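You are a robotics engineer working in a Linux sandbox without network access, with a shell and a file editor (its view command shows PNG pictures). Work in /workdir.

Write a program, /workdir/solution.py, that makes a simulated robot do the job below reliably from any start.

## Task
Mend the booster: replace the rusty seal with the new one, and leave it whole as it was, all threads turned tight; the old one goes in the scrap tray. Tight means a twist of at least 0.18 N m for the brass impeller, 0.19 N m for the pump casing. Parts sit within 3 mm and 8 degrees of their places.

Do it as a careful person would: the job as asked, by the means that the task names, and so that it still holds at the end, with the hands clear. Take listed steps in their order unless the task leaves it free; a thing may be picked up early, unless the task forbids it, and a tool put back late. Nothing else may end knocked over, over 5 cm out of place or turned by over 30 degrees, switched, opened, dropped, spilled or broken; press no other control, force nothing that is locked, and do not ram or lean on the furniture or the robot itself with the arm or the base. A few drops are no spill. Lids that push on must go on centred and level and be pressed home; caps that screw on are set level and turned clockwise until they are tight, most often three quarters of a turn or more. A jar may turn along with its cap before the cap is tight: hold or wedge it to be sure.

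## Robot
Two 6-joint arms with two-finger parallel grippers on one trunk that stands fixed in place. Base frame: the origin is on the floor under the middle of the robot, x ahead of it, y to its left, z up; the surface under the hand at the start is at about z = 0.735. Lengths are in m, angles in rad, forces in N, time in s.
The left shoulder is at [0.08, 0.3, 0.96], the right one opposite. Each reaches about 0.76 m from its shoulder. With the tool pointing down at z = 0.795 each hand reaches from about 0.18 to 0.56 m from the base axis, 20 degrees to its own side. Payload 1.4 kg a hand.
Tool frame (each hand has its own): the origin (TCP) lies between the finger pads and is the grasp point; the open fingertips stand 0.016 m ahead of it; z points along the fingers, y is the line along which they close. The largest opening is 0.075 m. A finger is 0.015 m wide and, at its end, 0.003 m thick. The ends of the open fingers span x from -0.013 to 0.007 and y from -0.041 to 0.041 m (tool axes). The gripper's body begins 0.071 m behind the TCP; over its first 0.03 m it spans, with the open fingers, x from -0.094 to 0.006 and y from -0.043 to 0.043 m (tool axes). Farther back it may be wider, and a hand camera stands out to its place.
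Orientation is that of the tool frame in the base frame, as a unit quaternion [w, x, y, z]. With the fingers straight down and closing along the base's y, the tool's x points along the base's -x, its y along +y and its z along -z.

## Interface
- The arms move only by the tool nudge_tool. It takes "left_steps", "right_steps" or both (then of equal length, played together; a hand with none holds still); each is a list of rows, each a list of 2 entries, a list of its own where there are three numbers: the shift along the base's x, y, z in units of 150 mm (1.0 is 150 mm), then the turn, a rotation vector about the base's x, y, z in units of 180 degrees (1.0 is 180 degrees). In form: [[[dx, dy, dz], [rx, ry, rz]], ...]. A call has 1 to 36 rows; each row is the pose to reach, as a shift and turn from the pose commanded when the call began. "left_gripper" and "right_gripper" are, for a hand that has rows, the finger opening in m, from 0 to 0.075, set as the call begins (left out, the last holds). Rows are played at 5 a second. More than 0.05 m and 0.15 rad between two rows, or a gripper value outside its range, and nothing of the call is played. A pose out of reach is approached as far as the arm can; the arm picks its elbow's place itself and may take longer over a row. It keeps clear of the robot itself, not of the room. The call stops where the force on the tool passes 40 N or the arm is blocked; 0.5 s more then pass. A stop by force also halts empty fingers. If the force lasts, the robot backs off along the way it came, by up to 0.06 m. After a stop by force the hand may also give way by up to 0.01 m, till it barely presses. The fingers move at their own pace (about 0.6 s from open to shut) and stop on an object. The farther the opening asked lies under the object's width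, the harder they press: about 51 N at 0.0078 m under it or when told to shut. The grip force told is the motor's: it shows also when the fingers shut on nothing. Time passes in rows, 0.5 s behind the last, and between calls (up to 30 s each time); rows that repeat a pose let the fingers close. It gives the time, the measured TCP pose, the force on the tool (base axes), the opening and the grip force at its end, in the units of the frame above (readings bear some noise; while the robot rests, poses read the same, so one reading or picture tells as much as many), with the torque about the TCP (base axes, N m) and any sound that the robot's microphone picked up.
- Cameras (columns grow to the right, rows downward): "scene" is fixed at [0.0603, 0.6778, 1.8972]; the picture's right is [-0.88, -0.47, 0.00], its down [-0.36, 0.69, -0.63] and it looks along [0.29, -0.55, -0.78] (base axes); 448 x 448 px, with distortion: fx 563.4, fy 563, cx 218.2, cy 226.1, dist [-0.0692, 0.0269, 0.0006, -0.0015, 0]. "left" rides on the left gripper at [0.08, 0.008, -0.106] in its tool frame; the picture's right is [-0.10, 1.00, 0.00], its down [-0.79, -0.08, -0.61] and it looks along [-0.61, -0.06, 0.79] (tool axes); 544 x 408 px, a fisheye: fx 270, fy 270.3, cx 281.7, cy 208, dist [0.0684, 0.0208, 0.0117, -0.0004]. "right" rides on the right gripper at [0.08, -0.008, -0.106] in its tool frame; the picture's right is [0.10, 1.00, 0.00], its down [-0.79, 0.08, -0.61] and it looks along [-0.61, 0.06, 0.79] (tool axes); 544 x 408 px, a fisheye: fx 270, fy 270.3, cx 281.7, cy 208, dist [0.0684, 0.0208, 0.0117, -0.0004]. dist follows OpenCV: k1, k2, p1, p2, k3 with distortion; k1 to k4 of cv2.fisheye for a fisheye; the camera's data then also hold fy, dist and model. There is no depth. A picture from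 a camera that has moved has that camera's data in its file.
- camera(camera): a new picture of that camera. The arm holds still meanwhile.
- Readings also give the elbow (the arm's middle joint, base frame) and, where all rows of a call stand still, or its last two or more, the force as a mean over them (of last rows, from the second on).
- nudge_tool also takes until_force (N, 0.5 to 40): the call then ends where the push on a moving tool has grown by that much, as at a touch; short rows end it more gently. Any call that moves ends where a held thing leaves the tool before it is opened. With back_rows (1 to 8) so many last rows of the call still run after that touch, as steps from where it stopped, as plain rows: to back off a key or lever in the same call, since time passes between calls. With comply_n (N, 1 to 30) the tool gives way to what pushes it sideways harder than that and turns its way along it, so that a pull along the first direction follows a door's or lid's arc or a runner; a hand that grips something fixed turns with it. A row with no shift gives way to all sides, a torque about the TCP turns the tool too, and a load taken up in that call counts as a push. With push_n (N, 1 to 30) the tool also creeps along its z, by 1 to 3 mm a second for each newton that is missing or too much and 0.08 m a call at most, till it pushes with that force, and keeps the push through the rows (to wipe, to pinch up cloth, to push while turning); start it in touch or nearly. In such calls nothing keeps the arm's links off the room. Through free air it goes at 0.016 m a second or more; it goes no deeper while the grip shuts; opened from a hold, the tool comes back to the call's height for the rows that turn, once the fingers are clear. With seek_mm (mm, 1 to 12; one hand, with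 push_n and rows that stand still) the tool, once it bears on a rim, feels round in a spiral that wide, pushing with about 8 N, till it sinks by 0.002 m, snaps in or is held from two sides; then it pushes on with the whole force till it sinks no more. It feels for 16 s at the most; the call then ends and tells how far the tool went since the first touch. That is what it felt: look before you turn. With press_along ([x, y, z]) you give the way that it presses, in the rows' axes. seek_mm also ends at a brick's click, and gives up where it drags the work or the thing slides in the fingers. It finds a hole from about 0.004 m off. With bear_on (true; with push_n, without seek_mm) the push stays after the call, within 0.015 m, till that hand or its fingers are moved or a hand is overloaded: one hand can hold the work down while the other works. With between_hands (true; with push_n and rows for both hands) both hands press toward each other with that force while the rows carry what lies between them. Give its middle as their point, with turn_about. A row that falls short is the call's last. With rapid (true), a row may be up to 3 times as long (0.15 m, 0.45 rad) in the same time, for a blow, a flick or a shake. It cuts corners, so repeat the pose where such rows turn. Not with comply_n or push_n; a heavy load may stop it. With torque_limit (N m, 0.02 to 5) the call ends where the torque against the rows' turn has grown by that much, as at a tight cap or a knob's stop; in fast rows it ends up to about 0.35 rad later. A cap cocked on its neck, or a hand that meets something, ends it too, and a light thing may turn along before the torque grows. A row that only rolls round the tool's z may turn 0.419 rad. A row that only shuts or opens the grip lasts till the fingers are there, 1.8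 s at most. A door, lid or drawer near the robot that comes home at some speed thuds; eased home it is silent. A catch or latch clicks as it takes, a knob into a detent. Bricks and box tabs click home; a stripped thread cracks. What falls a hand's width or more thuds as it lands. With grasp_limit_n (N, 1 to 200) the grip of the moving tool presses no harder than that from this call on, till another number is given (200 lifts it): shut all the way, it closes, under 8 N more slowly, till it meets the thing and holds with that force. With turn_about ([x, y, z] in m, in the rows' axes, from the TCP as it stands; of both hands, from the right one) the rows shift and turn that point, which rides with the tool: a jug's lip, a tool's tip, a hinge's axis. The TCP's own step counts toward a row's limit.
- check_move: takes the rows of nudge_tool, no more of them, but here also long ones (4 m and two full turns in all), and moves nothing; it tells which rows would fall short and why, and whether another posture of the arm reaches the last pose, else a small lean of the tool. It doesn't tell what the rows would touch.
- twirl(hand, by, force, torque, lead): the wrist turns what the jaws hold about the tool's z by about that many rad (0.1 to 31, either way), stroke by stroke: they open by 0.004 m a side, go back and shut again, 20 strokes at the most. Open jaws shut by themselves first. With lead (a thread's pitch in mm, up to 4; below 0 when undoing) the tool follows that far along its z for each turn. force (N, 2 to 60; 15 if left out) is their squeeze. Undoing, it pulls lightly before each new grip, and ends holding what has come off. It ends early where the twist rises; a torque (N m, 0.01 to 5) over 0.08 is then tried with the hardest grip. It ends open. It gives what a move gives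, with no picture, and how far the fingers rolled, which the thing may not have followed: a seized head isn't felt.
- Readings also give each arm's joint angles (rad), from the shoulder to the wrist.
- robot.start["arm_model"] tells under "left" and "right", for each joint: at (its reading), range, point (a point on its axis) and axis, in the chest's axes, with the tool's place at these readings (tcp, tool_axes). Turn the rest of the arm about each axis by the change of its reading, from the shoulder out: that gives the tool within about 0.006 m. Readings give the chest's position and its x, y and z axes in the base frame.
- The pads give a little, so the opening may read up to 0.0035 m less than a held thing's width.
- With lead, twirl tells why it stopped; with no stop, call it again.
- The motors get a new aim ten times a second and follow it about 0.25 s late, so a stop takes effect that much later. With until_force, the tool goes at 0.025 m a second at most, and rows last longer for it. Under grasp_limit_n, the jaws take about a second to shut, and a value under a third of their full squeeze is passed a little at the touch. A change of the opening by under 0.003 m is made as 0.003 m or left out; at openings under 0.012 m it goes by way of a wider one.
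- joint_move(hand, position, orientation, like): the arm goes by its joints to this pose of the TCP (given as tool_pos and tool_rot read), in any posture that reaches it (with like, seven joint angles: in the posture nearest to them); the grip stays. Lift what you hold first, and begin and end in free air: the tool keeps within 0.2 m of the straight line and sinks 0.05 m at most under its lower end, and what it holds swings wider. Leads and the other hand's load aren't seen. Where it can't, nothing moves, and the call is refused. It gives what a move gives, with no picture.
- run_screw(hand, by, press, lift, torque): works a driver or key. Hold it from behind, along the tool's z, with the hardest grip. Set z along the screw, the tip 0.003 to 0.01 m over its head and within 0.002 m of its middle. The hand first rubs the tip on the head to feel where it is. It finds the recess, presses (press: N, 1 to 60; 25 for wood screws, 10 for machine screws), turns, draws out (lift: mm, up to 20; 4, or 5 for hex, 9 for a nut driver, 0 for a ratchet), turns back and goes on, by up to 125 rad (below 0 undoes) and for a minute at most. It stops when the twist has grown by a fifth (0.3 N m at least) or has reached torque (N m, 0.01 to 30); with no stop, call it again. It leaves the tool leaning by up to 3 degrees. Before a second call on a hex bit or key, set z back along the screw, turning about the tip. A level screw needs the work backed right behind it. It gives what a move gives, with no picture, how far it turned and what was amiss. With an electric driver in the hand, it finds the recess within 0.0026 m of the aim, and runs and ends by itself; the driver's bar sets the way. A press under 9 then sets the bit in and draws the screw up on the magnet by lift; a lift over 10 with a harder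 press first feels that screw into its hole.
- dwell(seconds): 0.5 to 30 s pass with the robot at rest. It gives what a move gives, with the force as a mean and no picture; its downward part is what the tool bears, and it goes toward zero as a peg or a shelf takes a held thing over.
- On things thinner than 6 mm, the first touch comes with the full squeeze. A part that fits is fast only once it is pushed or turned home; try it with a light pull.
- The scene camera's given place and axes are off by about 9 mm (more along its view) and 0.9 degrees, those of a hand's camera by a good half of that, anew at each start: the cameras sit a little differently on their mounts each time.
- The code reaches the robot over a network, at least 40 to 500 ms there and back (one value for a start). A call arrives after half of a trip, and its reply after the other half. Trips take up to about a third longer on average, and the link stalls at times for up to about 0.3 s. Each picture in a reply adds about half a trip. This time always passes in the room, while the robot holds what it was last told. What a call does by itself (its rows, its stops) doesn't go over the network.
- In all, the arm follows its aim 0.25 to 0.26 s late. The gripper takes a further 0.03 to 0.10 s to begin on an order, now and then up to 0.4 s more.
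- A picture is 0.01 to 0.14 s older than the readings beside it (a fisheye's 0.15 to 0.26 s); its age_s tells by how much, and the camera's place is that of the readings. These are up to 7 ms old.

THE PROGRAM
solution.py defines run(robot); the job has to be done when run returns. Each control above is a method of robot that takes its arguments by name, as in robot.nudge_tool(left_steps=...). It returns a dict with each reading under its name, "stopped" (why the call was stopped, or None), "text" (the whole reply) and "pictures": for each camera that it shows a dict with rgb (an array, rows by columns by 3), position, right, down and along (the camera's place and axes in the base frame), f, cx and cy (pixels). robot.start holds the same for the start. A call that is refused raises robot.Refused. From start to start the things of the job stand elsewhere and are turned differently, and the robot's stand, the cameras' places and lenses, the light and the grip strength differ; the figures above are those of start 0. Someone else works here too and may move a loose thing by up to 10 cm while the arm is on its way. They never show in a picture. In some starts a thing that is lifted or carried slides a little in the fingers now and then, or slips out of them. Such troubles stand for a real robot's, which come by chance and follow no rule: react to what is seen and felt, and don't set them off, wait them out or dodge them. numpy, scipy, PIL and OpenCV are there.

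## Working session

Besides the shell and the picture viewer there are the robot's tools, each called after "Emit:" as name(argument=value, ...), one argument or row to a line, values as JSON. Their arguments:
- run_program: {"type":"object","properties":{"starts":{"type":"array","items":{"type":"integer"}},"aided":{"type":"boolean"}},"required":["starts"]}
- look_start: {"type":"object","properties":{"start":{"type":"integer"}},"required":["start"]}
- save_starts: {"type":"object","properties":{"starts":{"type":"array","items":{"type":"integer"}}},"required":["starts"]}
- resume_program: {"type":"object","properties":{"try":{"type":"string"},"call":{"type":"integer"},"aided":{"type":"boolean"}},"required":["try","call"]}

Start 0 reads:
t: 0.0
left_tool_pos: [0.3934, 0.2984, 0.8913]
left_tool_rot: [-0.008, 0.004, 1.0, -0.002]
left_force: [-0.1, 0.6, 0.1]
left_ft_torque: [0.01, 0.0, -0.01]
left_width: 0.075
left_finger_force: 0.1
left_joint angles: [0.003, 0.463, 0.0, 1.613, 1.082, 1.567, -0.005]
left_elbow: [0.198, 0.2991, 1.1961]
right_tool_pos: [0.3966, -0.3002, 0.8836]
right_tool_rot: [-0.001, -0.004, 1.0, -0.003]
right_force: [-0.1, 0.2, 0.4]
right_ft_torque: [0.01, 0.0, 0.02]
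right_width: 0.075
right_finger_force: 0.0
right_joint angles: [0.003, 0.468, 0.0, 1.632, 1.044, 1.576, -0.003]
right_elbow: [0.1991, -0.3002, 1.1959]
chest position: [0.0, 0.0, 0.9599]
chest axes: [[1.0, 0.0, 0.0], [0.0, 1.0, 0.0], [0.0, 0.0, 1.0]]
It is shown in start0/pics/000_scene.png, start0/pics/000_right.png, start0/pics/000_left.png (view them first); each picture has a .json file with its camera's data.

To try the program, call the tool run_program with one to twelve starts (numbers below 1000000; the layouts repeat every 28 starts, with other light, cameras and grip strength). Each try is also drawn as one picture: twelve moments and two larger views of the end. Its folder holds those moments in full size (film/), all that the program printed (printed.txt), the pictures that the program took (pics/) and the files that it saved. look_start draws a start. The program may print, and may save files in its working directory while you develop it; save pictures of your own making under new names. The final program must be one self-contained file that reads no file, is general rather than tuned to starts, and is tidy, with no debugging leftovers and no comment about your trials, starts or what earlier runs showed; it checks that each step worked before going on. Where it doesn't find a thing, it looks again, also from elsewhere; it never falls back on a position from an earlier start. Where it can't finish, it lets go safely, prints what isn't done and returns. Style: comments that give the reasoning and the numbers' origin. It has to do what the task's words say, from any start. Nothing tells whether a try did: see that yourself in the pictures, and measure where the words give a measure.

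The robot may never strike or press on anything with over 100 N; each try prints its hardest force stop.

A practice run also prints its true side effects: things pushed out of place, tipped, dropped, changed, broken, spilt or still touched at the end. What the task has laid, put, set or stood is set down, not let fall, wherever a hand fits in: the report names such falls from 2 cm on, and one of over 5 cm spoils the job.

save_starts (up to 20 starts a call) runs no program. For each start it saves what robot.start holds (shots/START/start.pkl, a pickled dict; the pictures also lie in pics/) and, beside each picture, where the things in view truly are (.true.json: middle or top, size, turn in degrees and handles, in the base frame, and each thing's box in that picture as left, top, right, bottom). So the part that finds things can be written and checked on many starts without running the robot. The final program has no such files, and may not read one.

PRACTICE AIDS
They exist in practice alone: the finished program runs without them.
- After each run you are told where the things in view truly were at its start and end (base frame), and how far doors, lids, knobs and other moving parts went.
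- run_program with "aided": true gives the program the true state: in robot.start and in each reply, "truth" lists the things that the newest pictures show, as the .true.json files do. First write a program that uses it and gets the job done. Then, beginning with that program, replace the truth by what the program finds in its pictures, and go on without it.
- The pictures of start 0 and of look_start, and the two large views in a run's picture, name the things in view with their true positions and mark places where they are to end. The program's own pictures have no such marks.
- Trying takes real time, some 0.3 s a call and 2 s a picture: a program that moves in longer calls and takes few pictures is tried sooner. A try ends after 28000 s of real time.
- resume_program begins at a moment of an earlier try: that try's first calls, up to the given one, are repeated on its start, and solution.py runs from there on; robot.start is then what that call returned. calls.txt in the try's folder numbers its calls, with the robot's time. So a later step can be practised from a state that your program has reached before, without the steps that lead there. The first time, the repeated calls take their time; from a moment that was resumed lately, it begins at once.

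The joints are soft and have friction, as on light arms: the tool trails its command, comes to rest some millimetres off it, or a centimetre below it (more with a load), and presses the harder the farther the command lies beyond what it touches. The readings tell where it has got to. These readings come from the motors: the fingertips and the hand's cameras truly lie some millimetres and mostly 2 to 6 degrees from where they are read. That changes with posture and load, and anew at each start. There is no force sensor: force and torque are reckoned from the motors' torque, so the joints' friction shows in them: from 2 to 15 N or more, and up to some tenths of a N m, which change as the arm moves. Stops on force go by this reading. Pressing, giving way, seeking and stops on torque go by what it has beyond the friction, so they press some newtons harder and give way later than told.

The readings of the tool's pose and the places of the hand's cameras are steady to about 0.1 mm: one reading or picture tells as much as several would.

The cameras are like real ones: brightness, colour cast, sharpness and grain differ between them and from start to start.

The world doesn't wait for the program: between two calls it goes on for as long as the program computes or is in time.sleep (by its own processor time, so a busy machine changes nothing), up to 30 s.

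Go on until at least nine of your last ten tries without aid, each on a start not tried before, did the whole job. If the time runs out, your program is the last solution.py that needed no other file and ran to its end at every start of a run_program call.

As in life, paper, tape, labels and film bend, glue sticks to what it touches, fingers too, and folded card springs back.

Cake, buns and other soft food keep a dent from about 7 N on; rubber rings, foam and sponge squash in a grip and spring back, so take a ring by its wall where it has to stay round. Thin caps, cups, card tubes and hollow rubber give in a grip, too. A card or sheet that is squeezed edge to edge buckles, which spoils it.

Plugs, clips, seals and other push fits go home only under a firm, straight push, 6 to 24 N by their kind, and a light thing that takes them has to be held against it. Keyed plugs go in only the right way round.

```bash
cd /workdir; ls -laR . | head -50; cat start0/pics/*.json; nproc; free -g; python3 -V
```

```text
.:
total 16
drwxr-xr-x  4 agent agent 4096 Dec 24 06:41 .
drwxr-xr-x 22 root  root  4096 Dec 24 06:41 ..
drwxr-xr-x  2 agent agent 4096 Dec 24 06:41 pics
drwxr-xr-x  3 agent agent 4096 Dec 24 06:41 start0

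./pics:
total 8
drwxr-xr-x 2 agent agent 4096 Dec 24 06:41 .
drwxr-xr-x 4 agent agent 4096 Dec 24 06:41 ..

./start0:
total 12
drwxr-xr-x 3 agent agent 4096 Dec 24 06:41 .
drwxr-xr-x 4 agent agent 4096 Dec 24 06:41 ..
drwxr-xr-x 2 agent agent 4096 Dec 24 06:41 pics

./start0/pics:
total 896
drwxr-xr-x 2 agent agent   4096 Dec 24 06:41 .
drwxr-xr-x 3 agent agent   4096 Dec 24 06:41 ..
-rw-r--r-- 1 agent agent    275 Jan  1  1970 000_left.json
-rw-r--r-- 1 agent agent 342191 Jan  1  1970 000_left.png
-rw-r--r-- 1 agent agent    274 Jan  1  1970 000_right.json
-rw-r--r-- 1 agent agent 265946 Jan  1  1970 000_right.png
-rw-r--r-- 1 agent agent    277 Jan  1  1970 000_scene.json
-rw-r--r-- 1 agent agent 283387 Jan  1  1970 000_scene.png
{"position": [0.3157, 0.3071, 0.9982], "right": [0.104, 0.9945, -0.0062], "down": [0.7964, -0.0795, 0.5995], "along": [0.5957, -0.0673, -0.8003], "f": 270.0, "cx": 281.7, "cy": 208.0, "fy": 270.3, "dist": [0.0684, 0.0208, 0.0117, -0.0004], "model": "fisheye", "age_s": 0.188}{"position": [0.316, -0.3075, 0.9894], "right": [-0.1059, 0.9944, -0.0067], "down": [0.7875, 0.088, 0.6101], "along": [0.6072, 0.0594, -0.7923], "f": 270.0, "cx": 281.7, "cy": 208.0, "fy": 270.3, "dist": [0.0684, 0.0208, 0.0117, -0.0004], "model": "fisheye", "age_s": 0.166}{"position": [0.0603, 0.6778, 1.8972], "right": [-0.8846, -0.4664, 0.0], "down": [-0.3636, 0.6896, -0.6263], "along": [0.2921, -0.554, -0.7796], "f": 563.4, "cx": 218.2, "cy": 226.1, "fy": 563.0, "dist": [-0.0692, 0.0269, 0.0006, -0.0015, 0], "model": "radial", "age_s": 0.037}2
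               total        used        free      shared  buff/cache   available
Mem:               3           0           3           0           0           3
Swap:              0           0           0
Python 3.13.15
```

View /workdir/start0/pics/000_scene.png

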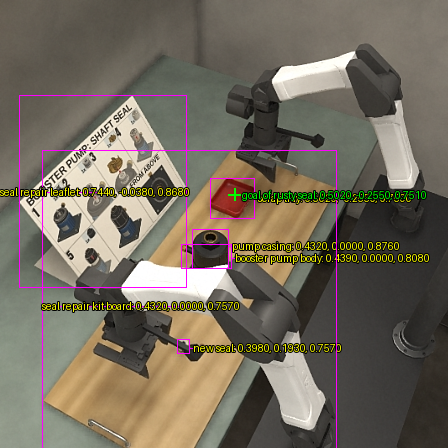

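View /workdir/start0/pics/000_left.png

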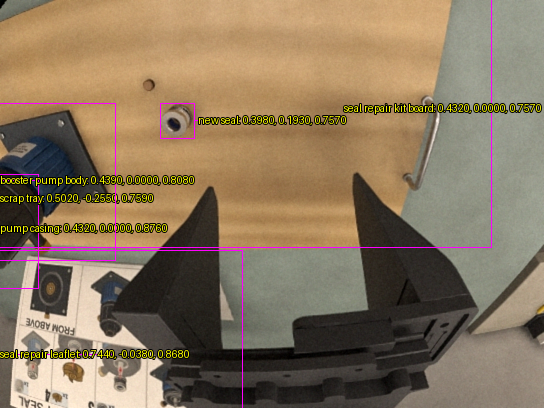

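View /workdir/start0/pics/000_right.png

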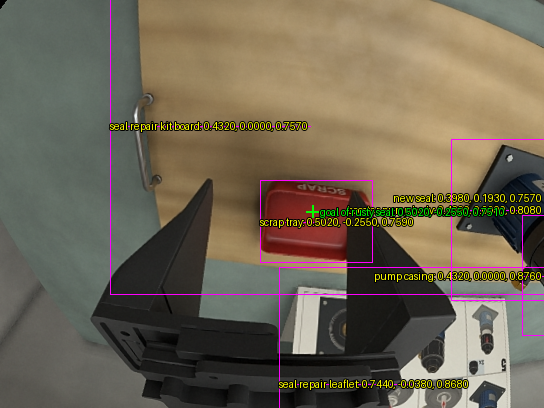

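Emit:
save_starts(
  starts=[0,1,2,3,4,5,6,7,8,9,10,11,12,13,14,15,16,17,18,19],
)

```text
shots/0: start.pkl, pics/000_scene.true.json, pics/000_right.true.json, pics/000_left.true.json
shots/1: start.pkl, pics/000_scene.true.json, pics/000_right.true.json, pics/000_left.true.json
shots/2: start.pkl, pics/000_scene.true.json, pics/000_right.true.json, pics/000_left.true.json
shots/3: start.pkl, pics/000_scene.true.json, pics/000_right.true.json, pics/000_left.true.json
shots/4: start.pkl, pics/000_scene.true.json, pics/000_right.true.json, pics/000_left.true.json
shots/5: start.pkl, pics/000_scene.true.json, pics/000_right.true.json, pics/000_left.true.json
shots/6: start.pkl, pics/000_scene.true.json, pics/000_right.true.json, pics/000_left.true.json
shots/7: start.pkl, pics/000_scene.true.json, pics/000_right.true.json, pics/000_left.true.json
shots/8: start.pkl, pics/000_scene.true.json, pics/000_right.true.json, pics/000_left.true.json
shots/9: start.pkl, pics/000_scene.true.json, pics/000_right.true.json, pics/000_left.true.json
shots/10: start.pkl, pics/000_scene.true.json, pics/000_right.true.json, pics/000_left.true.json
shots/11: start.pkl, pics/000_scene.true.json, pics/000_right.true.json, pics/000_left.true.json
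shots/12: start.pkl, pics/000_scene.true.json, pics/000_right.true.json, pics/000_left.true.json
shots/13: start.pkl, pics/000_scene.true.json, pics/000_right.true.json, pics/000_left.true.json
shots/14: start.pkl, pics/000_scene.true.json, pics/000_right.true.json, pics/000_left.true.json
shots/15: start.pkl, pics/000_scene.true.json, pics/000_right.true.json, pics/000_left.true.json
shots/16: start.pkl, pics/000_scene.true.json, pics/000_right.true.json, pics/000_left.true.json
shots/17: start.pkl, pics/000_scene.true.json, pics/000_right.true.json, pics/000_left.true.json
shots/18: start.pkl, pics/000_scene.true.json, pics/000_right.true.json, pics/000_left.true.json
shots/19: start.pkl, pics/000_scene.true.json, pics/000_right.true.json, pics/000_left.true.json
```

Emit:
save_starts(
  starts=[20,21,22,23,24,25,26,27],
)

```text
shots/20: start.pkl, pics/000_scene.true.json, pics/000_right.true.json, pics/000_left.true.json
shots/21: start.pkl, pics/000_scene.true.json, pics/000_right.true.json, pics/000_left.true.json
shots/22: start.pkl, pics/000_scene.true.json, pics/000_right.true.json, pics/000_left.true.json
shots/23: start.pkl, pics/000_scene.true.json, pics/000_right.true.json, pics/000_left.true.json
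shots/24: start.pkl, pics/000_scene.true.json, pics/000_right.true.json, pics/000_left.true.json
shots/25: start.pkl, pics/000_scene.true.json, pics/000_right.true.json, pics/000_left.true.json
shots/26: start.pkl, pics/000_scene.true.json, pics/000_right.true.json, pics/000_left.true.json
shots/27: start.pkl, pics/000_scene.true.json, pics/000_right.true.json, pics/000_left.true.json
```

```bash
cd /workdir; ls shots/0 shots/0/pics; cat shots/0/pics/*.true.json; python3 -c "
import pickle
s=pickle.load(open('shots/0/start.pkl','rb'))
for k,v in s.items():
    if k=='pictures':
        for c,p in v.items(): print(c,{a:(b if a!='rgb' else b.shape) for a,b in p.items()})
    else: print(k,repr(v))
"
```

```text
shots/0:
pics
start.pkl

shots/0/pics:
000_left.json
000_left.png
000_left.true.json
000_right.json
000_right.png
000_right.true.json
000_scene.json
000_scene.png
000_scene.true.json
{"time_s": 0.0, "things": [{"name": "new seal", "centre": [0.398, 0.193, 0.757], "size": [0.026, 0.026, 0.02], "yaw": 146.0, "tilt": 0, "foot_top_z": [0.747, 0.767], "box": [160, 103, 194, 138]}, {"name": "pump casing", "centre": [0.432, 0.0, 0.876], "size": [0.08, 0.08, 0.072], "yaw": -90.0, "tilt": 0, "foot_top_z": [0.84, 0.912], "box": [-67, 174, 38, 288]}, {"name": "scrap tray", "top": [0.502, -0.255, 0.751], "size": [0.104, 0.084], "yaw": -90.0}, {"name": "scrap tray", "centre": [0.502, -0.255, 0.759], "size": [0.11, 0.09, 0.024], "yaw": -90.0, "tilt": 0, "foot_top_z": [0.747, 0.771], "box": [-61, 188, -36, 205]}, {"name": "booster pump body", "centre": [0.439, 0.0, 0.808], "size": [0.13, 0.134, 0.123], "yaw": -90.0, "tilt": 0, "foot_top_z": [0.747, 0.87], "box": [-28, 103, 115, 260]}, {"name": "seal repair kit board", "centre": [0.432, 0.0, 0.757], "size": [0.88, 0.33, 0.045], "yaw":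 -90.0, "tilt": 0, "foot_top_z": [0.735, 0.78], "box": [-69, -34, 491, 247]}, {"name": "seal repair leaflet", "centre": [0.744, -0.038, 0.868], "size": [0.42, 0.193, 0.265], "yaw": -91.0, "tilt": 0, "foot_top_z": [0.735, 1.0], "box": [-16, 250, 242, 457]}]}{"time_s": 0.0, "things": [{"name": "new seal", "centre": [0.398, 0.193, 0.757], "size": [0.026, 0.026, 0.02], "yaw": 146.0, "tilt": 0, "foot_top_z": [0.747, 0.767], "box": [598, 189, 622, 211]}, {"name": "pump casing", "centre": [0.432, 0.0, 0.876], "size": [0.08, 0.08, 0.072], "yaw": -90.0, "tilt": 0, "foot_top_z": [0.84, 0.912], "box": [522, 215, 633, 335]}, {"name": "scrap tray", "top": [0.502, -0.255, 0.751], "size": [0.104, 0.084], "yaw": -90.0}, {"name": "scrap tray", "centre": [0.502, -0.255, 0.759], "size": [0.11, 0.09, 0.024], "yaw": -90.0, "tilt": 0, "foot_top_z": [0.747, 0.771], "box": [260, 180, 372, 262]}, {"name": "booster pump body", "centre": [0.439, 0.0, 0.808], "size": [0.13, 0.134, 0.123], "yaw": -90.0, "tilt": 0, "foot_top_z": [0.747, 0.87], "box": [451, 139, 592, 300]}, {"name": "seal repair kit board", "centre": [0.432, 0.0, 0.757], "size": [0.88, 0.33, 0.045], "yaw": -90.0, "tilt": 0, "foot_top_z": [0.735, 0.78], "box": [110, -39, 630, 294]}, {"name": "seal repair leaflet", "centre": [0.744, -0.038, 0.868], "size": [0.42, 0.193, 0.265], "yaw": -91.0, "tilt": 0, "foot_top_z": [0.735, 1.0], "box": [279, 267, 550, 496]}]}{"time_s": 0.0, "things": [{"name": "new seal", "centre": [0.398, 0.193, 0.757], "size": [0.026, 0.026, 0.02], "yaw": 146.0, "tilt": 0, "foot_top_z": [0.747, 0.767], "box": [177, 339, 189, 353]}, {"name": "pump casing", "centre": [0.432, 0.0, 0.876], "size": [0.08, 0.08, 0.072], "yaw": -90.0, "tilt": 0, "foot_top_z": [0.84, 0.912], "box": [192, 229, 228, 268]}, {"name": "scrap tray",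 "top": [0.502, -0.255, 0.751], "size": [0.104, 0.084], "yaw": -90.0}, {"name": "scrap tray", "centre": [0.502, -0.255, 0.759], "size": [0.11, 0.09, 0.024], "yaw": -90.0, "tilt": 0, "foot_top_z": [0.747, 0.771], "box": [210, 178, 254, 218]}, {"name": "booster pump body", "centre": [0.439, 0.0, 0.808], "size": [0.13, 0.134, 0.123], "yaw": -90.0, "tilt": 0, "foot_top_z": [0.747, 0.87], "box": [181, 244, 231, 268]}, {"name": "seal repair kit board", "centre": [0.432, 0.0, 0.757], "size": [0.88, 0.33, 0.045], "yaw": -90.0, "tilt": 0, "foot_top_z": [0.735, 0.78], "box": [42, 150, 336, 459]}, {"name": "seal repair leaflet", "centre": [0.744, -0.038, 0.868], "size": [0.42, 0.193, 0.265], "yaw": -91.0, "tilt": 0, "foot_top_z": [0.735, 1.0], "box": [19, 95, 186, 287]}]}stopped None
text 't: 0.0\nleft_tool_pos: [0.3934, 0.2984, 0.8913]\nleft_tool_rot: [-0.008, 0.004, 1.0, -0.002]\nleft_force: [-0.1, 0.6, 0.1]\nleft_ft_torque: [0.01, 0.0, -0.01]\nleft_width: 0.075\nleft_finger_force: 0.1\nleft_joint angles: [0.003, 0.463, 0.0, 1.613, 1.082, 1.567, -0.005]\nleft_elbow: [0.198, 0.2991, 1.1961]\nright_tool_pos: [0.3966, -0.3002, 0.8836]\nright_tool_rot: [-0.001, -0.004, 1.0, -0.003]\nright_force: [-0.1, 0.2, 0.4]\nright_ft_torque: [0.01, 0.0, 0.02]\nright_width: 0.075\nright_finger_force: 0.0\nright_joint angles: [0.003, 0.468, 0.0, 1.632, 1.044, 1.576, -0.003]\nright_elbow: [0.1991, -0.3002, 1.1959]\nchest position: [0.0, 0.0, 0.9599]\nchest axes: [[1.0, 0.0, 0.0], [0.0, 1.0, 0.0], [0.0, 0.0, 1.0]]'
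t 0.0
left_tool_pos [0.3934, 0.2984, 0.8913]
left_tool_rot [-0.008, 0.004, 1.0, -0.002]
left_force [-0.1, 0.6, 0.1]
left_ft_torque [0.01, 0.0, -0.01]
left_width 0.075
left_finger_force 0.1
left_joint angles [0.003, 0.463, 0.0, 1.613, 1.082, 1.567, -0.005]
left_elbow [0.198, 0.2991, 1.1961]
right_tool_pos [0.3966, -0.3002, 0.8836]
right_tool_rot [-0.001, -0.004, 1.0, -0.003]
right_force [-0.1, 0.2, 0.4]
right_ft_torque [0.01, 0.0, 0.02]
right_width 0.075
right_finger_force 0.0
right_joint angles [0.003, 0.468, 0.0, 1.632, 1.044, 1.576, -0.003]
right_elbow [0.1991, -0.3002, 1.1959]
chest position [0.0, 0.0, 0.9599]
chest axes [[1.0, 0.0, 0.0], [0.0, 1.0, 0.0], [0.0, 0.0, 1.0]]
scene {'position': array([0.0603, 0.6778, 1.8972]), 'right': array([-0.8846, -0.4664,  0.    ]), 'down': array([-0.3636,  0.6896, -0.6263]), 'along': array([ 0.2921, -0.554 , -0.7796]), 'f': 563.4, 'cx': 218.2, 'cy': 226.1, 'fy': 563.0, 'dist': array([-0.0692,  0.0269,  0.0006, -0.0015,  0.    ]), 'model': 'radial', 'age_s': 0.037, 'rgb': (448, 448, 3)}
right {'position': array([ 0.316 , -0.3075,  0.9894]), 'right': array([-0.1059,  0.9944, -0.0067]), 'down': array([0.7875, 0.088 , 0.6101]), 'along': array([ 0.6072,  0.0594, -0.7923]), 'f': 270.0, 'cx': 281.7, 'cy': 208.0, 'fy': 270.3, 'dist': array([ 0.0684,  0.0208,  0.0117, -0.0004]), 'model': 'fisheye', 'age_s': 0.166, 'rgb': (408, 544, 3)}
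left {'position': array([0.3157, 0.3071, 0.9982]), 'right': array([ 0.104 ,  0.9945, -0.0062]), 'down': array([ 0.7964, -0.0795,  0.5995]), 'along': array([ 0.5957, -0.0673, -0.8003]), 'f': 270.0, 'cx': 281.7, 'cy': 208.0, 'fy': 270.3, 'dist': array([ 0.0684,  0.0208,  0.0117, -0.0004]), 'model': 'fisheye', 'age_s': 0.188, 'rgb': (408, 544, 3)}
arm_model {'left': {'at': [0.00349, 0.46199, 0.0, 1.61234, 1.08263, 1.56678, -0.00436], 'range': [[-2.58309, 3.01942], [-1.53589, 2.05949], [0.0, 0.0], [0.03491, 3.05433], [-1.53589, 1.53589], [0.03491, 3.10669], [-2.05949, 2.05949]], 'point': [[0.06, 0.3, -0.0409], [0.08, 0.2999, 0.0], [0.08, 0.2999, 0.0], [0.1977, 0.2995, 0.2363], [0.4412, 0.2986, 0.1707], [0.4796, 0.2985, 0.0961], [0.4395, 0.2985, 0.0614]], 'axis': [[0.0, 0.0, -1.0], [0.0035, 1.0, 0.0], [0.0, 0.0, 0.0], [0.0035, 1.0, 0.0], [0.0035, 1.0, 0.0], [0.9999, -0.0035, -0.0154], [0.0154, 0.004, 0.9999]], 'slides': [False, False, False, False, False, False, False], 'tcp': [0.3935, 0.2984, -0.0689], 'tool_axes': [[-0.9999, 0.0078, 0.0154], [0.0078, 1.0, -0.0041], [-0.0154, -0.004, -0.9999]]}, 'right': {'at': [0.00332, 0.46775, 0.0, 1.63171, 1.04318, 1.57673, -0.00419], 'range': [[-2.58309, 3.01942], [-1.53589, 2.05949], [0.0, 0.0], [0.03491, 3.05433], [-1.53589, 1.53589], [0.03491, 3.10669], [-2.05949, 2.05949]], 'point': [[0.06, -0.3, -0.0409], [0.08, -0.2999, 0.0], [0.08, -0.2999, 0.0], [0.199, -0.2995, 0.2356], [0.4409, -0.2987, 0.1639], [0.4803, -0.2986, 0.0898], [0.4407, -0.2989, 0.0546]], 'axis': [[0.0, 0.0, 1.0], [-0.0033, 1.0, 0.0], [0.0, 0.0, 0.0], [-0.0033, 1.0, 0.0], [-0.0033, 1.0, 0.0], [-1.0, -0.0033, 0.0011], [-0.0011, -0.006, -1.0]], 'slides': [False, False, False, False, False, False, False], 'tcp': [0.3966, -0.3001, -0.0764], 'tool_axes': [[-1.0, -0.0075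, 0.0011], [-0.0075, 1.0, -0.006], [-0.0011, -0.006, -1.0]]}}
```

```bash
cd /workdir; python3 -c "
import json,pickle
for i in range(28):
    T={}
    for c in ['scene','left','right']:
        for t in json.load(open(f'shots/{i}/pics/000_{c}.true.json'))['things']:
            if 'centre' in t: T[t['name']]=t
    s=pickle.load(open(f'shots/{i}/start.pkl','rb'))
    print(i, s['left_tool_pos'],s['right_tool_pos'], s['pictures']['scene']['position'])
    for n,t in T.items(): print('    ',n,t['centre'],t['size'],t['yaw'],t['foot_top_z'])
"
python3 -c "
from PIL import Image
for c,(w,h) in {'scene':(448,448)}.items():
  for k in range(2):
    im=Image.new('RGB',(w*4,h*4))
    for j in range(14):
        i=k*14+j
        im.paste(Image.open(f'/workdir/shots/{i}/pics/000_{c}.png'),((j%4)*w,(j//4)*h))
    im.save(f'/tmp/m_{c}{k}.png')
"
```

```text
0 [0.3934, 0.2984, 0.8913] [0.3966, -0.3002, 0.8836] [0.0603 0.6778 1.8972]
     new seal [0.398, 0.193, 0.757] [0.026, 0.026, 0.02] 146.0 [0.747, 0.767]
     pump casing [0.432, 0.0, 0.876] [0.08, 0.08, 0.072] -90.0 [0.84, 0.912]
     scrap tray [0.502, -0.255, 0.759] [0.11, 0.09, 0.024] -90.0 [0.747, 0.771]
     booster pump body [0.439, 0.0, 0.808] [0.13, 0.134, 0.123] -90.0 [0.747, 0.87]
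     seal repair kit board [0.432, 0.0, 0.757] [0.88, 0.33, 0.045] -90.0 [0.735, 0.78]
     seal repair leaflet [0.744, -0.038, 0.868] [0.42, 0.193, 0.265] -91.0 [0.735, 1.0]
1 [0.3966, 0.2996, 0.8839] [0.3969, -0.3021, 0.8837] [ 0.2858 -0.5577  1.6794]
     new seal [0.38, 0.07, 0.757] [0.026, 0.026, 0.02] -12.0 [0.747, 0.767]
     pump casing [0.432, -0.05, 0.876] [0.08, 0.08, 0.072] -90.0 [0.84, 0.912]
     scrap tray [0.502, -0.305, 0.759] [0.11, 0.09, 0.024] -90.0 [0.747, 0.771]
     booster pump body [0.439, -0.05, 0.808] [0.13, 0.134, 0.123] -90.0 [0.747, 0.87]
     seal repair kit board [0.432, -0.05, 0.757] [0.88, 0.33, 0.045] -90.0 [0.735, 0.78]
     seal repair leaflet [0.784, -0.137, 0.868] [0.42, 0.193, 0.265] -74.0 [0.735, 1.0]
2 [0.3991, 0.2977, 0.8843] [0.3987, -0.2996, 0.8839] [ 0.2137 -0.026   1.8403]
     new seal [0.281, 0.214, 0.757] [0.026, 0.026, 0.02] 151.0 [0.747, 0.767]
     brass impeller [0.382, 0.05, 0.866] [0.052, 0.052, 0.014] -90.0 [0.859, 0.873]
     pump casing [0.382, 0.05, 0.876] [0.08, 0.08, 0.072] -90.0 [0.84, 0.912]
     scrap tray [0.452, -0.205, 0.759] [0.11, 0.09, 0.024] -90.0 [0.747, 0.771]
     booster pump body [0.389, 0.05, 0.808] [0.13, 0.134, 0.123] -90.0 [0.747, 0.87]
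     seal repair kit board [0.382, 0.05, 0.757] [0.88, 0.33, 0.045] -90.0 [0.735, 0.78]
     seal repair leaflet [0.743, 0.107, 0.868] [0.42, 0.193, 0.265] -86.0 [0.735, 1.0]
3 [0.3974, 0.301, 0.8833] [0.3968, -0.3021, 0.8838] [-0.1005  1.7919  2.016 ]
     new seal [0.416, 0.284, 0.757] [0.026, 0.026, 0.02] -114.0 [0.747, 0.767]
     pump casing [0.432, 0.05, 0.876] [0.08, 0.08, 0.072] -90.0 [0.84, 0.912]
     scrap tray [0.502, -0.205, 0.759] [0.11, 0.09, 0.024] -90.0 [0.747, 0.771]
     booster pump body [0.439, 0.05, 0.808] [0.13, 0.134, 0.123] -90.0 [0.747, 0.87]
     seal repair kit board [0.432, 0.05, 0.757] [0.88, 0.33, 0.045] -90.0 [0.735, 0.78]
4 [0.3972, 0.2997, 0.8842] [0.3974, -0.2995, 0.8838] [-0.0955  0.3492  1.6403]
     new seal [0.303, 0.211, 0.757] [0.026, 0.026, 0.02] -132.0 [0.747, 0.767]
     pump casing [0.432, 0.0, 0.876] [0.08, 0.08, 0.072] -90.0 [0.84, 0.912]
     scrap tray [0.502, -0.255, 0.759] [0.11, 0.09, 0.024] -90.0 [0.747, 0.771]
     booster pump body [0.439, 0.0, 0.808] [0.13, 0.134, 0.123] -90.0 [0.747, 0.87]
     seal repair kit board [0.432, 0.0, 0.757] [0.88, 0.33, 0.045] -90.0 [0.735, 0.78]
     seal repair leaflet [0.778, -0.093, 0.868] [0.42, 0.193, 0.265] -74.0 [0.735, 1.0]
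5 [0.3971, 0.301, 0.884] [0.3965, -0.2989, 0.8839] [ 0.1747 -0.0813  1.8421]
     new seal [0.334, 0.097, 0.757] [0.026, 0.026, 0.02] 59.0 [0.747, 0.767]
     brass impeller [0.432, -0.1, 0.866] [0.052, 0.052, 0.014] -90.0 [0.859, 0.873]
     pump casing [0.432, -0.1, 0.876] [0.08, 0.08, 0.072] -90.0 [0.84, 0.912]
     scrap tray [0.502, -0.355, 0.759] [0.11, 0.09, 0.024] -90.0 [0.747, 0.771]
     booster pump body [0.439, -0.1, 0.808] [0.13, 0.134, 0.123] -90.0 [0.747, 0.87]
     seal repair kit board [0.432, -0.1, 0.757] [0.88, 0.33, 0.045] -90.0 [0.735, 0.78]
6 [0.3972, 0.2983, 0.884] [0.3974, -0.3006, 0.8839] [-0.0103  0.117   2.1441]
     new seal [0.276, 0.113, 0.757] [0.026, 0.026, 0.02] -8.0 [0.747, 0.767]
     brass impeller [0.382, -0.05, 0.866] [0.052, 0.052, 0.014] -90.0 [0.859, 0.873]
     pump casing [0.382, -0.05, 0.876] [0.08, 0.08, 0.072] -90.0 [0.84, 0.912]
     scrap tray [0.452, -0.305, 0.759] [0.11, 0.09, 0.024] -90.0 [0.747, 0.771]
     booster pump body [0.389, -0.05, 0.808] [0.13, 0.134, 0.123] -90.0 [0.747, 0.87]
     seal repair kit board [0.382, -0.05, 0.757] [0.88, 0.33, 0.045] -90.0 [0.735, 0.78]
     seal repair leaflet [0.698, 0.02, 0.868] [0.42, 0.193, 0.265] -81.0 [0.735, 1.0]
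7 [0.3973, 0.2997, 0.8842] [0.398, -0.2993, 0.8836] [0.1904 0.1488 1.7444]
     new seal [0.463, 0.154, 0.757] [0.026, 0.026, 0.02] -101.0 [0.747, 0.767]
     white diffuser [0.432, 0.0, 0.863] [0.061, 0.061, 0.048] -90.0 [0.839, 0.887]
     brass impeller [0.432, 0.0, 0.866] [0.052, 0.052, 0.014] -90.0 [0.859, 0.873]
     pump casing [0.432, 0.0, 0.876] [0.08, 0.08, 0.072] -90.0 [0.84, 0.912]
     scrap tray [0.502, -0.255, 0.759] [0.11, 0.09, 0.024] -90.0 [0.747, 0.771]
     booster pump body [0.439, 0.0, 0.808] [0.13, 0.134, 0.123] -90.0 [0.747, 0.87]
     seal repair kit board [0.432, 0.0, 0.757] [0.88, 0.33, 0.045] -90.0 [0.735, 0.78]
8 [0.3982, 0.2987, 0.8854] [0.3936, -0.2981, 0.8848] [-0.4231  0.5607  1.7433]
     new seal [0.27, 0.033, 0.757] [0.026, 0.026, 0.02] -125.0 [0.747, 0.767]
     pump casing [0.332, -0.1, 0.876] [0.08, 0.08, 0.072] -90.0 [0.84, 0.912]
     scrap tray [0.402, -0.355, 0.759] [0.11, 0.09, 0.024] -90.0 [0.747, 0.771]
     booster pump body [0.339, -0.1, 0.808] [0.13, 0.134, 0.123] -90.0 [0.747, 0.87]
     seal repair kit board [0.332, -0.1, 0.757] [0.88, 0.33, 0.045] -90.0 [0.735, 0.78]
     seal repair leaflet [0.677, -0.123, 0.868] [0.42, 0.193, 0.265] -80.0 [0.735, 1.0]
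9 [0.3977, 0.2993, 0.8841] [0.3974, -0.3025, 0.8835] [-0.0198  0.6991  1.4188]
     new seal [0.339, 0.241, 0.757] [0.026, 0.026, 0.02] -37.0 [0.747, 0.767]
     pump casing [0.482, 0.05, 0.876] [0.08, 0.08, 0.072] -90.0 [0.84, 0.912]
     scrap tray [0.552, -0.205, 0.759] [0.11, 0.09, 0.024] -90.0 [0.747, 0.771]
     booster pump body [0.489, 0.05, 0.808] [0.13, 0.134, 0.123] -90.0 [0.747, 0.87]
     seal repair kit board [0.482, 0.05, 0.757] [0.88, 0.33, 0.045] -90.0 [0.735, 0.78]
     seal repair leaflet [0.787, 0.171, 0.868] [0.42, 0.193, 0.265] -91.0 [0.735, 1.0]
10 [0.3962, 0.3005, 0.8836] [0.3977, -0.3009, 0.8838] [ 0.2219 -0.7976  1.4884]
     new seal [0.299, 0.125, 0.757] [0.026, 0.026, 0.02] 78.0 [0.747, 0.767]
     pump casing [0.432, -0.1, 0.876] [0.08, 0.08, 0.072] -90.0 [0.84, 0.912]
     scrap tray [0.502, -0.355, 0.759] [0.11, 0.09, 0.024] -90.0 [0.747, 0.771]
     booster pump body [0.439, -0.1, 0.808] [0.13, 0.134, 0.123] -90.0 [0.747, 0.87]
     seal repair kit board [0.432, -0.1, 0.757] [0.88, 0.33, 0.045] -90.0 [0.735, 0.78]
     seal repair leaflet [0.791, -0.187, 0.868] [0.42, 0.193, 0.265] -88.0 [0.735, 1.0]
11 [0.3926, 0.3004, 0.8893] [0.398, -0.3008, 0.8838] [0.2787 0.049  1.8461]
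     new seal [0.293, 0.047, 0.757] [0.026, 0.026, 0.02] -14.0 [0.747, 0.767]
     brass impeller [0.432, -0.05, 0.866] [0.052, 0.052, 0.014] -90.0 [0.859, 0.873]
     pump casing [0.432, -0.05, 0.876] [0.08, 0.08, 0.072] -90.0 [0.84, 0.912]
     scrap tray [0.502, -0.305, 0.759] [0.11, 0.09, 0.024] -90.0 [0.747, 0.771]
     booster pump body [0.439, -0.05, 0.808] [0.13, 0.134, 0.123] -90.0 [0.747, 0.87]
     seal repair kit board [0.432, -0.05, 0.757] [0.88, 0.33, 0.045] -90.0 [0.735, 0.78]
12 [0.3977, 0.3024, 0.8901] [0.3982, -0.3017, 0.8882] [0.0067 0.9266 2.2821]
     new seal [0.352, 0.26, 0.757] [0.026, 0.026, 0.02] -166.0 [0.747, 0.767]
     pump casing [0.482, 0.1, 0.876] [0.08, 0.08, 0.072] -90.0 [0.84, 0.912]
     booster pump body [0.489, 0.1, 0.808] [0.13, 0.134, 0.123] -90.0 [0.747, 0.87]
     scrap tray [0.552, -0.155, 0.759] [0.11, 0.09, 0.024] -90.0 [0.747, 0.771]
     seal repair kit board [0.482, 0.1, 0.757] [0.88, 0.33, 0.045] -90.0 [0.735, 0.78]
13 [0.3934, 0.2986, 0.887] [0.3984, -0.3024, 0.8837] [-0.1199  0.4366  1.5794]
     new seal [0.285, 0.133, 0.757] [0.026, 0.026, 0.02] -79.0 [0.747, 0.767]
     pump casing [0.432, 0.0, 0.876] [0.08, 0.08, 0.072] -90.0 [0.84, 0.912]
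     scrap tray [0.502, -0.255, 0.759] [0.11, 0.09, 0.024] -90.0 [0.747, 0.771]
     booster pump body [0.439, 0.0, 0.808] [0.13, 0.134, 0.123] -90.0 [0.747, 0.87]
     seal repair kit board [0.432, 0.0, 0.757] [0.88, 0.33, 0.045] -90.0 [0.735, 0.78]
     seal repair leaflet [0.772, -0.087, 0.868] [0.42, 0.193, 0.265] -88.0 [0.735, 1.0]
14 [0.393, 0.2982, 0.8913] [0.3933, -0.3004, 0.8838] [0.2769 0.65   1.9564]
     new seal [0.347, 0.164, 0.757] [0.026, 0.026, 0.02] -87.0 [0.747, 0.767]
     pump casing [0.382, -0.05, 0.876] [0.08, 0.08, 0.072] -90.0 [0.84, 0.912]
     scrap tray [0.452, -0.305, 0.759] [0.11, 0.09, 0.024] -90.0 [0.747, 0.771]
     booster pump body [0.389, -0.05, 0.808] [0.13, 0.134, 0.123] -90.0 [0.747, 0.87]
     seal repair kit board [0.382, -0.05, 0.757] [0.88, 0.33, 0.045] -90.0 [0.735, 0.78]
     seal repair leaflet [0.76, -0.045, 0.868] [0.42, 0.193, 0.265] -110.0 [0.735, 1.0]
15 [0.4001, 0.2996, 0.8838] [0.3972, -0.3, 0.8837] [-0.5575 -0.704   1.9288]
     new seal [0.484, 0.262, 0.757] [0.026, 0.026, 0.02] 22.0 [0.747, 0.767]
     pump casing [0.482, 0.05, 0.876] [0.08, 0.08, 0.072] -90.0 [0.84, 0.912]
     scrap tray [0.552, -0.205, 0.759] [0.11, 0.09, 0.024] -90.0 [0.747, 0.771]
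     booster pump body [0.489, 0.05, 0.808] [0.13, 0.134, 0.123] -90.0 [0.747, 0.87]
     seal repair kit board [0.482, 0.05, 0.757] [0.88, 0.33, 0.045] -90.0 [0.735, 0.78]
16 [0.3931, 0.3021, 0.8883] [0.3954, -0.3024, 0.884] [ 1.9730e-01 -1.3000e-03  1.7803e+00]
     new seal [0.362, 0.213, 0.757] [0.026, 0.026, 0.02] 86.0 [0.747, 0.767]
     brass impeller [0.382, 0.05, 0.866] [0.052, 0.052, 0.014] -90.0 [0.859, 0.873]
     pump casing [0.382, 0.05, 0.876] [0.08, 0.08, 0.072] -90.0 [0.84, 0.912]
     scrap tray [0.452, -0.205, 0.759] [0.11, 0.09, 0.024] -90.0 [0.747, 0.771]
     booster pump body [0.389, 0.05, 0.808] [0.13, 0.134, 0.123] -90.0 [0.747, 0.87]
     seal repair kit board [0.382, 0.05, 0.757] [0.88, 0.33, 0.045] -90.0 [0.735, 0.78]
     seal repair leaflet [0.759, 0.127, 0.868] [0.42, 0.193, 0.265] -77.0 [0.735, 1.0]
17 [0.3937, 0.3003, 0.8901] [0.3972, -0.2997, 0.8838] [ 0.2299 -0.1206  1.7506]
     new seal [0.374, 0.175, 0.757] [0.026, 0.026, 0.02] 66.0 [0.747, 0.767]
     white diffuser [0.382, 0.05, 0.863] [0.061, 0.061, 0.048] -90.0 [0.839, 0.887]
     brass impeller [0.382, 0.05, 0.866] [0.052, 0.052, 0.014] -90.0 [0.859, 0.873]
     pump casing [0.382, 0.05, 0.876] [0.08, 0.08, 0.072] -90.0 [0.84, 0.912]
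     scrap tray [0.452, -0.205, 0.759] [0.11, 0.09, 0.024] -90.0 [0.747, 0.771]
     booster pump body [0.389, 0.05, 0.808] [0.13, 0.134, 0.123] -90.0 [0.747, 0.87]
     seal repair kit board [0.382, 0.05, 0.757] [0.88, 0.33, 0.045] -90.0 [0.735, 0.78]
     seal repair leaflet [0.712, 0.067, 0.868] [0.42, 0.193, 0.265] -77.0 [0.735, 1.0]
18 [0.3979, 0.3008, 0.8846] [0.3929, -0.302, 0.884] [0.224  0.1802 1.8016]
     new seal [0.269, 0.076, 0.757] [0.026, 0.026, 0.02] -30.0 [0.747, 0.767]
     brass impeller [0.382, 0.05, 0.866] [0.052, 0.052, 0.014] -90.0 [0.859, 0.873]
     pump casing [0.382, 0.05, 0.876] [0.08, 0.08, 0.072] -90.0 [0.84, 0.912]
     scrap tray [0.452, -0.205, 0.759] [0.11, 0.09, 0.024] -90.0 [0.747, 0.771]
     booster pump body [0.389, 0.05, 0.808] [0.13, 0.134, 0.123] -90.0 [0.747, 0.87]
     seal repair kit board [0.382, 0.05, 0.757] [0.88, 0.33, 0.045] -90.0 [0.735, 0.78]
     seal repair leaflet [0.746, 0.02, 0.868] [0.42, 0.193, 0.265] -91.0 [0.735, 1.0]
19 [0.3974, 0.2994, 0.8834] [0.3973, -0.3, 0.8838] [ 0.3414 -0.5592  1.6298]
     new seal [0.44, 0.15, 0.757] [0.026, 0.026, 0.02] -112.0 [0.747, 0.767]
     pump casing [0.432, -0.05, 0.876] [0.08, 0.08, 0.072] -90.0 [0.84, 0.912]
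     scrap tray [0.502, -0.305, 0.759] [0.11, 0.09, 0.024] -90.0 [0.747, 0.771]
     booster pump body [0.439, -0.05, 0.808] [0.13, 0.134, 0.123] -90.0 [0.747, 0.87]
     seal repair kit board [0.432, -0.05, 0.757] [0.88, 0.33, 0.045] -90.0 [0.735, 0.78]
20 [0.3987, 0.2993, 0.8834] [0.397, -0.2994, 0.8839] [-0.206  -0.5751  1.8703]
     new seal [0.291, 0.296, 0.757] [0.026, 0.026, 0.02] 128.0 [0.747, 0.767]
     pump casing [0.382, 0.05, 0.876] [0.08, 0.08, 0.072] -90.0 [0.84, 0.912]
     scrap tray [0.452, -0.205, 0.759] [0.11, 0.09, 0.024] -90.0 [0.747, 0.771]
     booster pump body [0.389, 0.05, 0.808] [0.13, 0.134, 0.123] -90.0 [0.747, 0.87]
     seal repair kit board [0.382, 0.05, 0.757] [0.88, 0.33, 0.045] -90.0 [0.735, 0.78]
     seal repair leaflet [0.671, 0.043, 0.868] [0.42, 0.193, 0.265] -88.0 [0.735, 1.0]
21 [0.3971, 0.3007, 0.8835] [0.3957, -0.302, 0.8839] [0.0443 0.1401 2.1686]
     new seal [0.232, 0.133, 0.757] [0.026, 0.026, 0.02] 78.0 [0.747, 0.767]
     brass impeller [0.382, -0.05, 0.866] [0.052, 0.052, 0.014] -90.0 [0.859, 0.873]
     pump casing [0.382, -0.05, 0.876] [0.08, 0.08, 0.072] -90.0 [0.84, 0.912]
     scrap tray [0.452, -0.305, 0.759] [0.11, 0.09, 0.024] -90.0 [0.747, 0.771]
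     booster pump body [0.389, -0.05, 0.808] [0.13, 0.134, 0.123] -90.0 [0.747, 0.87]
     seal repair kit board [0.382, -0.05, 0.757] [0.88, 0.33, 0.045] -90.0 [0.735, 0.78]
22 [0.3945, 0.2967, 0.8844] [0.3976, -0.3016, 0.8836] [-0.1733  1.288   1.7374]
     new seal [0.386, 0.194, 0.757] [0.026, 0.026, 0.02] -134.0 [0.747, 0.767]
     pump casing [0.432, 0.0, 0.876] [0.08, 0.08, 0.072] -90.0 [0.84, 0.912]
     scrap tray [0.502, -0.255, 0.759] [0.11, 0.09, 0.024] -90.0 [0.747, 0.771]
     booster pump body [0.439, 0.0, 0.808] [0.13, 0.134, 0.123] -90.0 [0.747, 0.87]
     seal repair kit board [0.432, 0.0, 0.757] [0.88, 0.33, 0.045] -90.0 [0.735, 0.78]
23 [0.3977, 0.301, 0.8845] [0.3932, -0.3009, 0.8843] [0.1948 0.0792 1.8033]
     new seal [0.381, 0.281, 0.757] [0.026, 0.026, 0.02] -124.0 [0.747, 0.767]
     brass impeller [0.382, 0.1, 0.866] [0.052, 0.052, 0.014] -90.0 [0.859, 0.873]
     pump casing [0.382, 0.1, 0.876] [0.08, 0.08, 0.072] -90.0 [0.84, 0.912]
     scrap tray [0.452, -0.155, 0.759] [0.11, 0.09, 0.024] -90.0 [0.747, 0.771]
     booster pump body [0.389, 0.1, 0.808] [0.13, 0.134, 0.123] -90.0 [0.747, 0.87]
     seal repair kit board [0.382, 0.1, 0.757] [0.88, 0.33, 0.045] -90.0 [0.735, 0.78]
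     seal repair leaflet [0.731, 0.032, 0.868] [0.42, 0.193, 0.265] -103.0 [0.735, 1.0]
24 [0.3931, 0.3012, 0.8876] [0.3968, -0.3002, 0.8839] [ 0.1992 -0.7825  1.4048]
     new seal [0.403, 0.13, 0.757] [0.026, 0.026, 0.02] -110.0 [0.747, 0.767]
     pump casing [0.482, -0.1, 0.876] [0.08, 0.08, 0.072] -90.0 [0.84, 0.912]
     scrap tray [0.552, -0.355, 0.759] [0.11, 0.09, 0.024] -90.0 [0.747, 0.771]
     booster pump body [0.489, -0.1, 0.808] [0.13, 0.134, 0.123] -90.0 [0.747, 0.87]
     seal repair kit board [0.482, -0.1, 0.757] [0.88, 0.33, 0.045] -90.0 [0.735, 0.78]
25 [0.3974, 0.3026, 0.8841] [0.3972, -0.3022, 0.8837] [0.2208 0.1165 1.81  ]
     new seal [0.417, 0.062, 0.757] [0.026, 0.026, 0.02] 102.0 [0.747, 0.767]
     white diffuser [0.432, -0.1, 0.863] [0.061, 0.061, 0.048] -90.0 [0.839, 0.887]
     brass impeller [0.432, -0.1, 0.866] [0.052, 0.052, 0.014] -90.0 [0.859, 0.873]
     pump casing [0.432, -0.1, 0.876] [0.08, 0.08, 0.072] -90.0 [0.84, 0.912]
     scrap tray [0.502, -0.355, 0.759] [0.11, 0.09, 0.024] -90.0 [0.747, 0.771]
     booster pump body [0.439, -0.1, 0.808] [0.13, 0.134, 0.123] -90.0 [0.747, 0.87]
     seal repair kit board [0.432, -0.1, 0.757] [0.88, 0.33, 0.045] -90.0 [0.735, 0.78]
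     seal repair leaflet [0.781, -0.157, 0.868] [0.42, 0.193, 0.265] -96.0 [0.735, 1.0]
26 [0.3968, 0.3021, 0.8839] [0.3967, -0.3001, 0.8836] [-0.1213 -0.3262  1.5616]
     new seal [0.36, 0.174, 0.757] [0.026, 0.026, 0.02] 47.0 [0.747, 0.767]
     pump casing [0.382, 0.05, 0.876] [0.08, 0.08, 0.072] -90.0 [0.84, 0.912]
     scrap tray [0.452, -0.205, 0.759] [0.11, 0.09, 0.024] -90.0 [0.747, 0.771]
     booster pump body [0.389, 0.05, 0.808] [0.13, 0.134, 0.123] -90.0 [0.747, 0.87]
     seal repair kit board [0.382, 0.05, 0.757] [0.88, 0.33, 0.045] -90.0 [0.735, 0.78]
     seal repair leaflet [0.74, 0.049, 0.868] [0.42, 0.193, 0.265] -105.0 [0.735, 1.0]
27 [0.3973, 0.3002, 0.8836] [0.3979, -0.3006, 0.8841] [-0.1585  0.4069  1.9064]
     new seal [0.463, 0.044, 0.757] [0.026, 0.026, 0.02] 159.0 [0.747, 0.767]
     pump casing [0.432, -0.05, 0.876] [0.08, 0.08, 0.072] -90.0 [0.84, 0.912]
     scrap tray [0.502, -0.305, 0.759] [0.11, 0.09, 0.024] -90.0 [0.747, 0.771]
     booster pump body [0.439, -0.05, 0.808] [0.13, 0.134, 0.123] -90.0 [0.747, 0.87]
     seal repair kit board [0.432, -0.05, 0.757] [0.88, 0.33, 0.045] -90.0 [0.735, 0.78]
```

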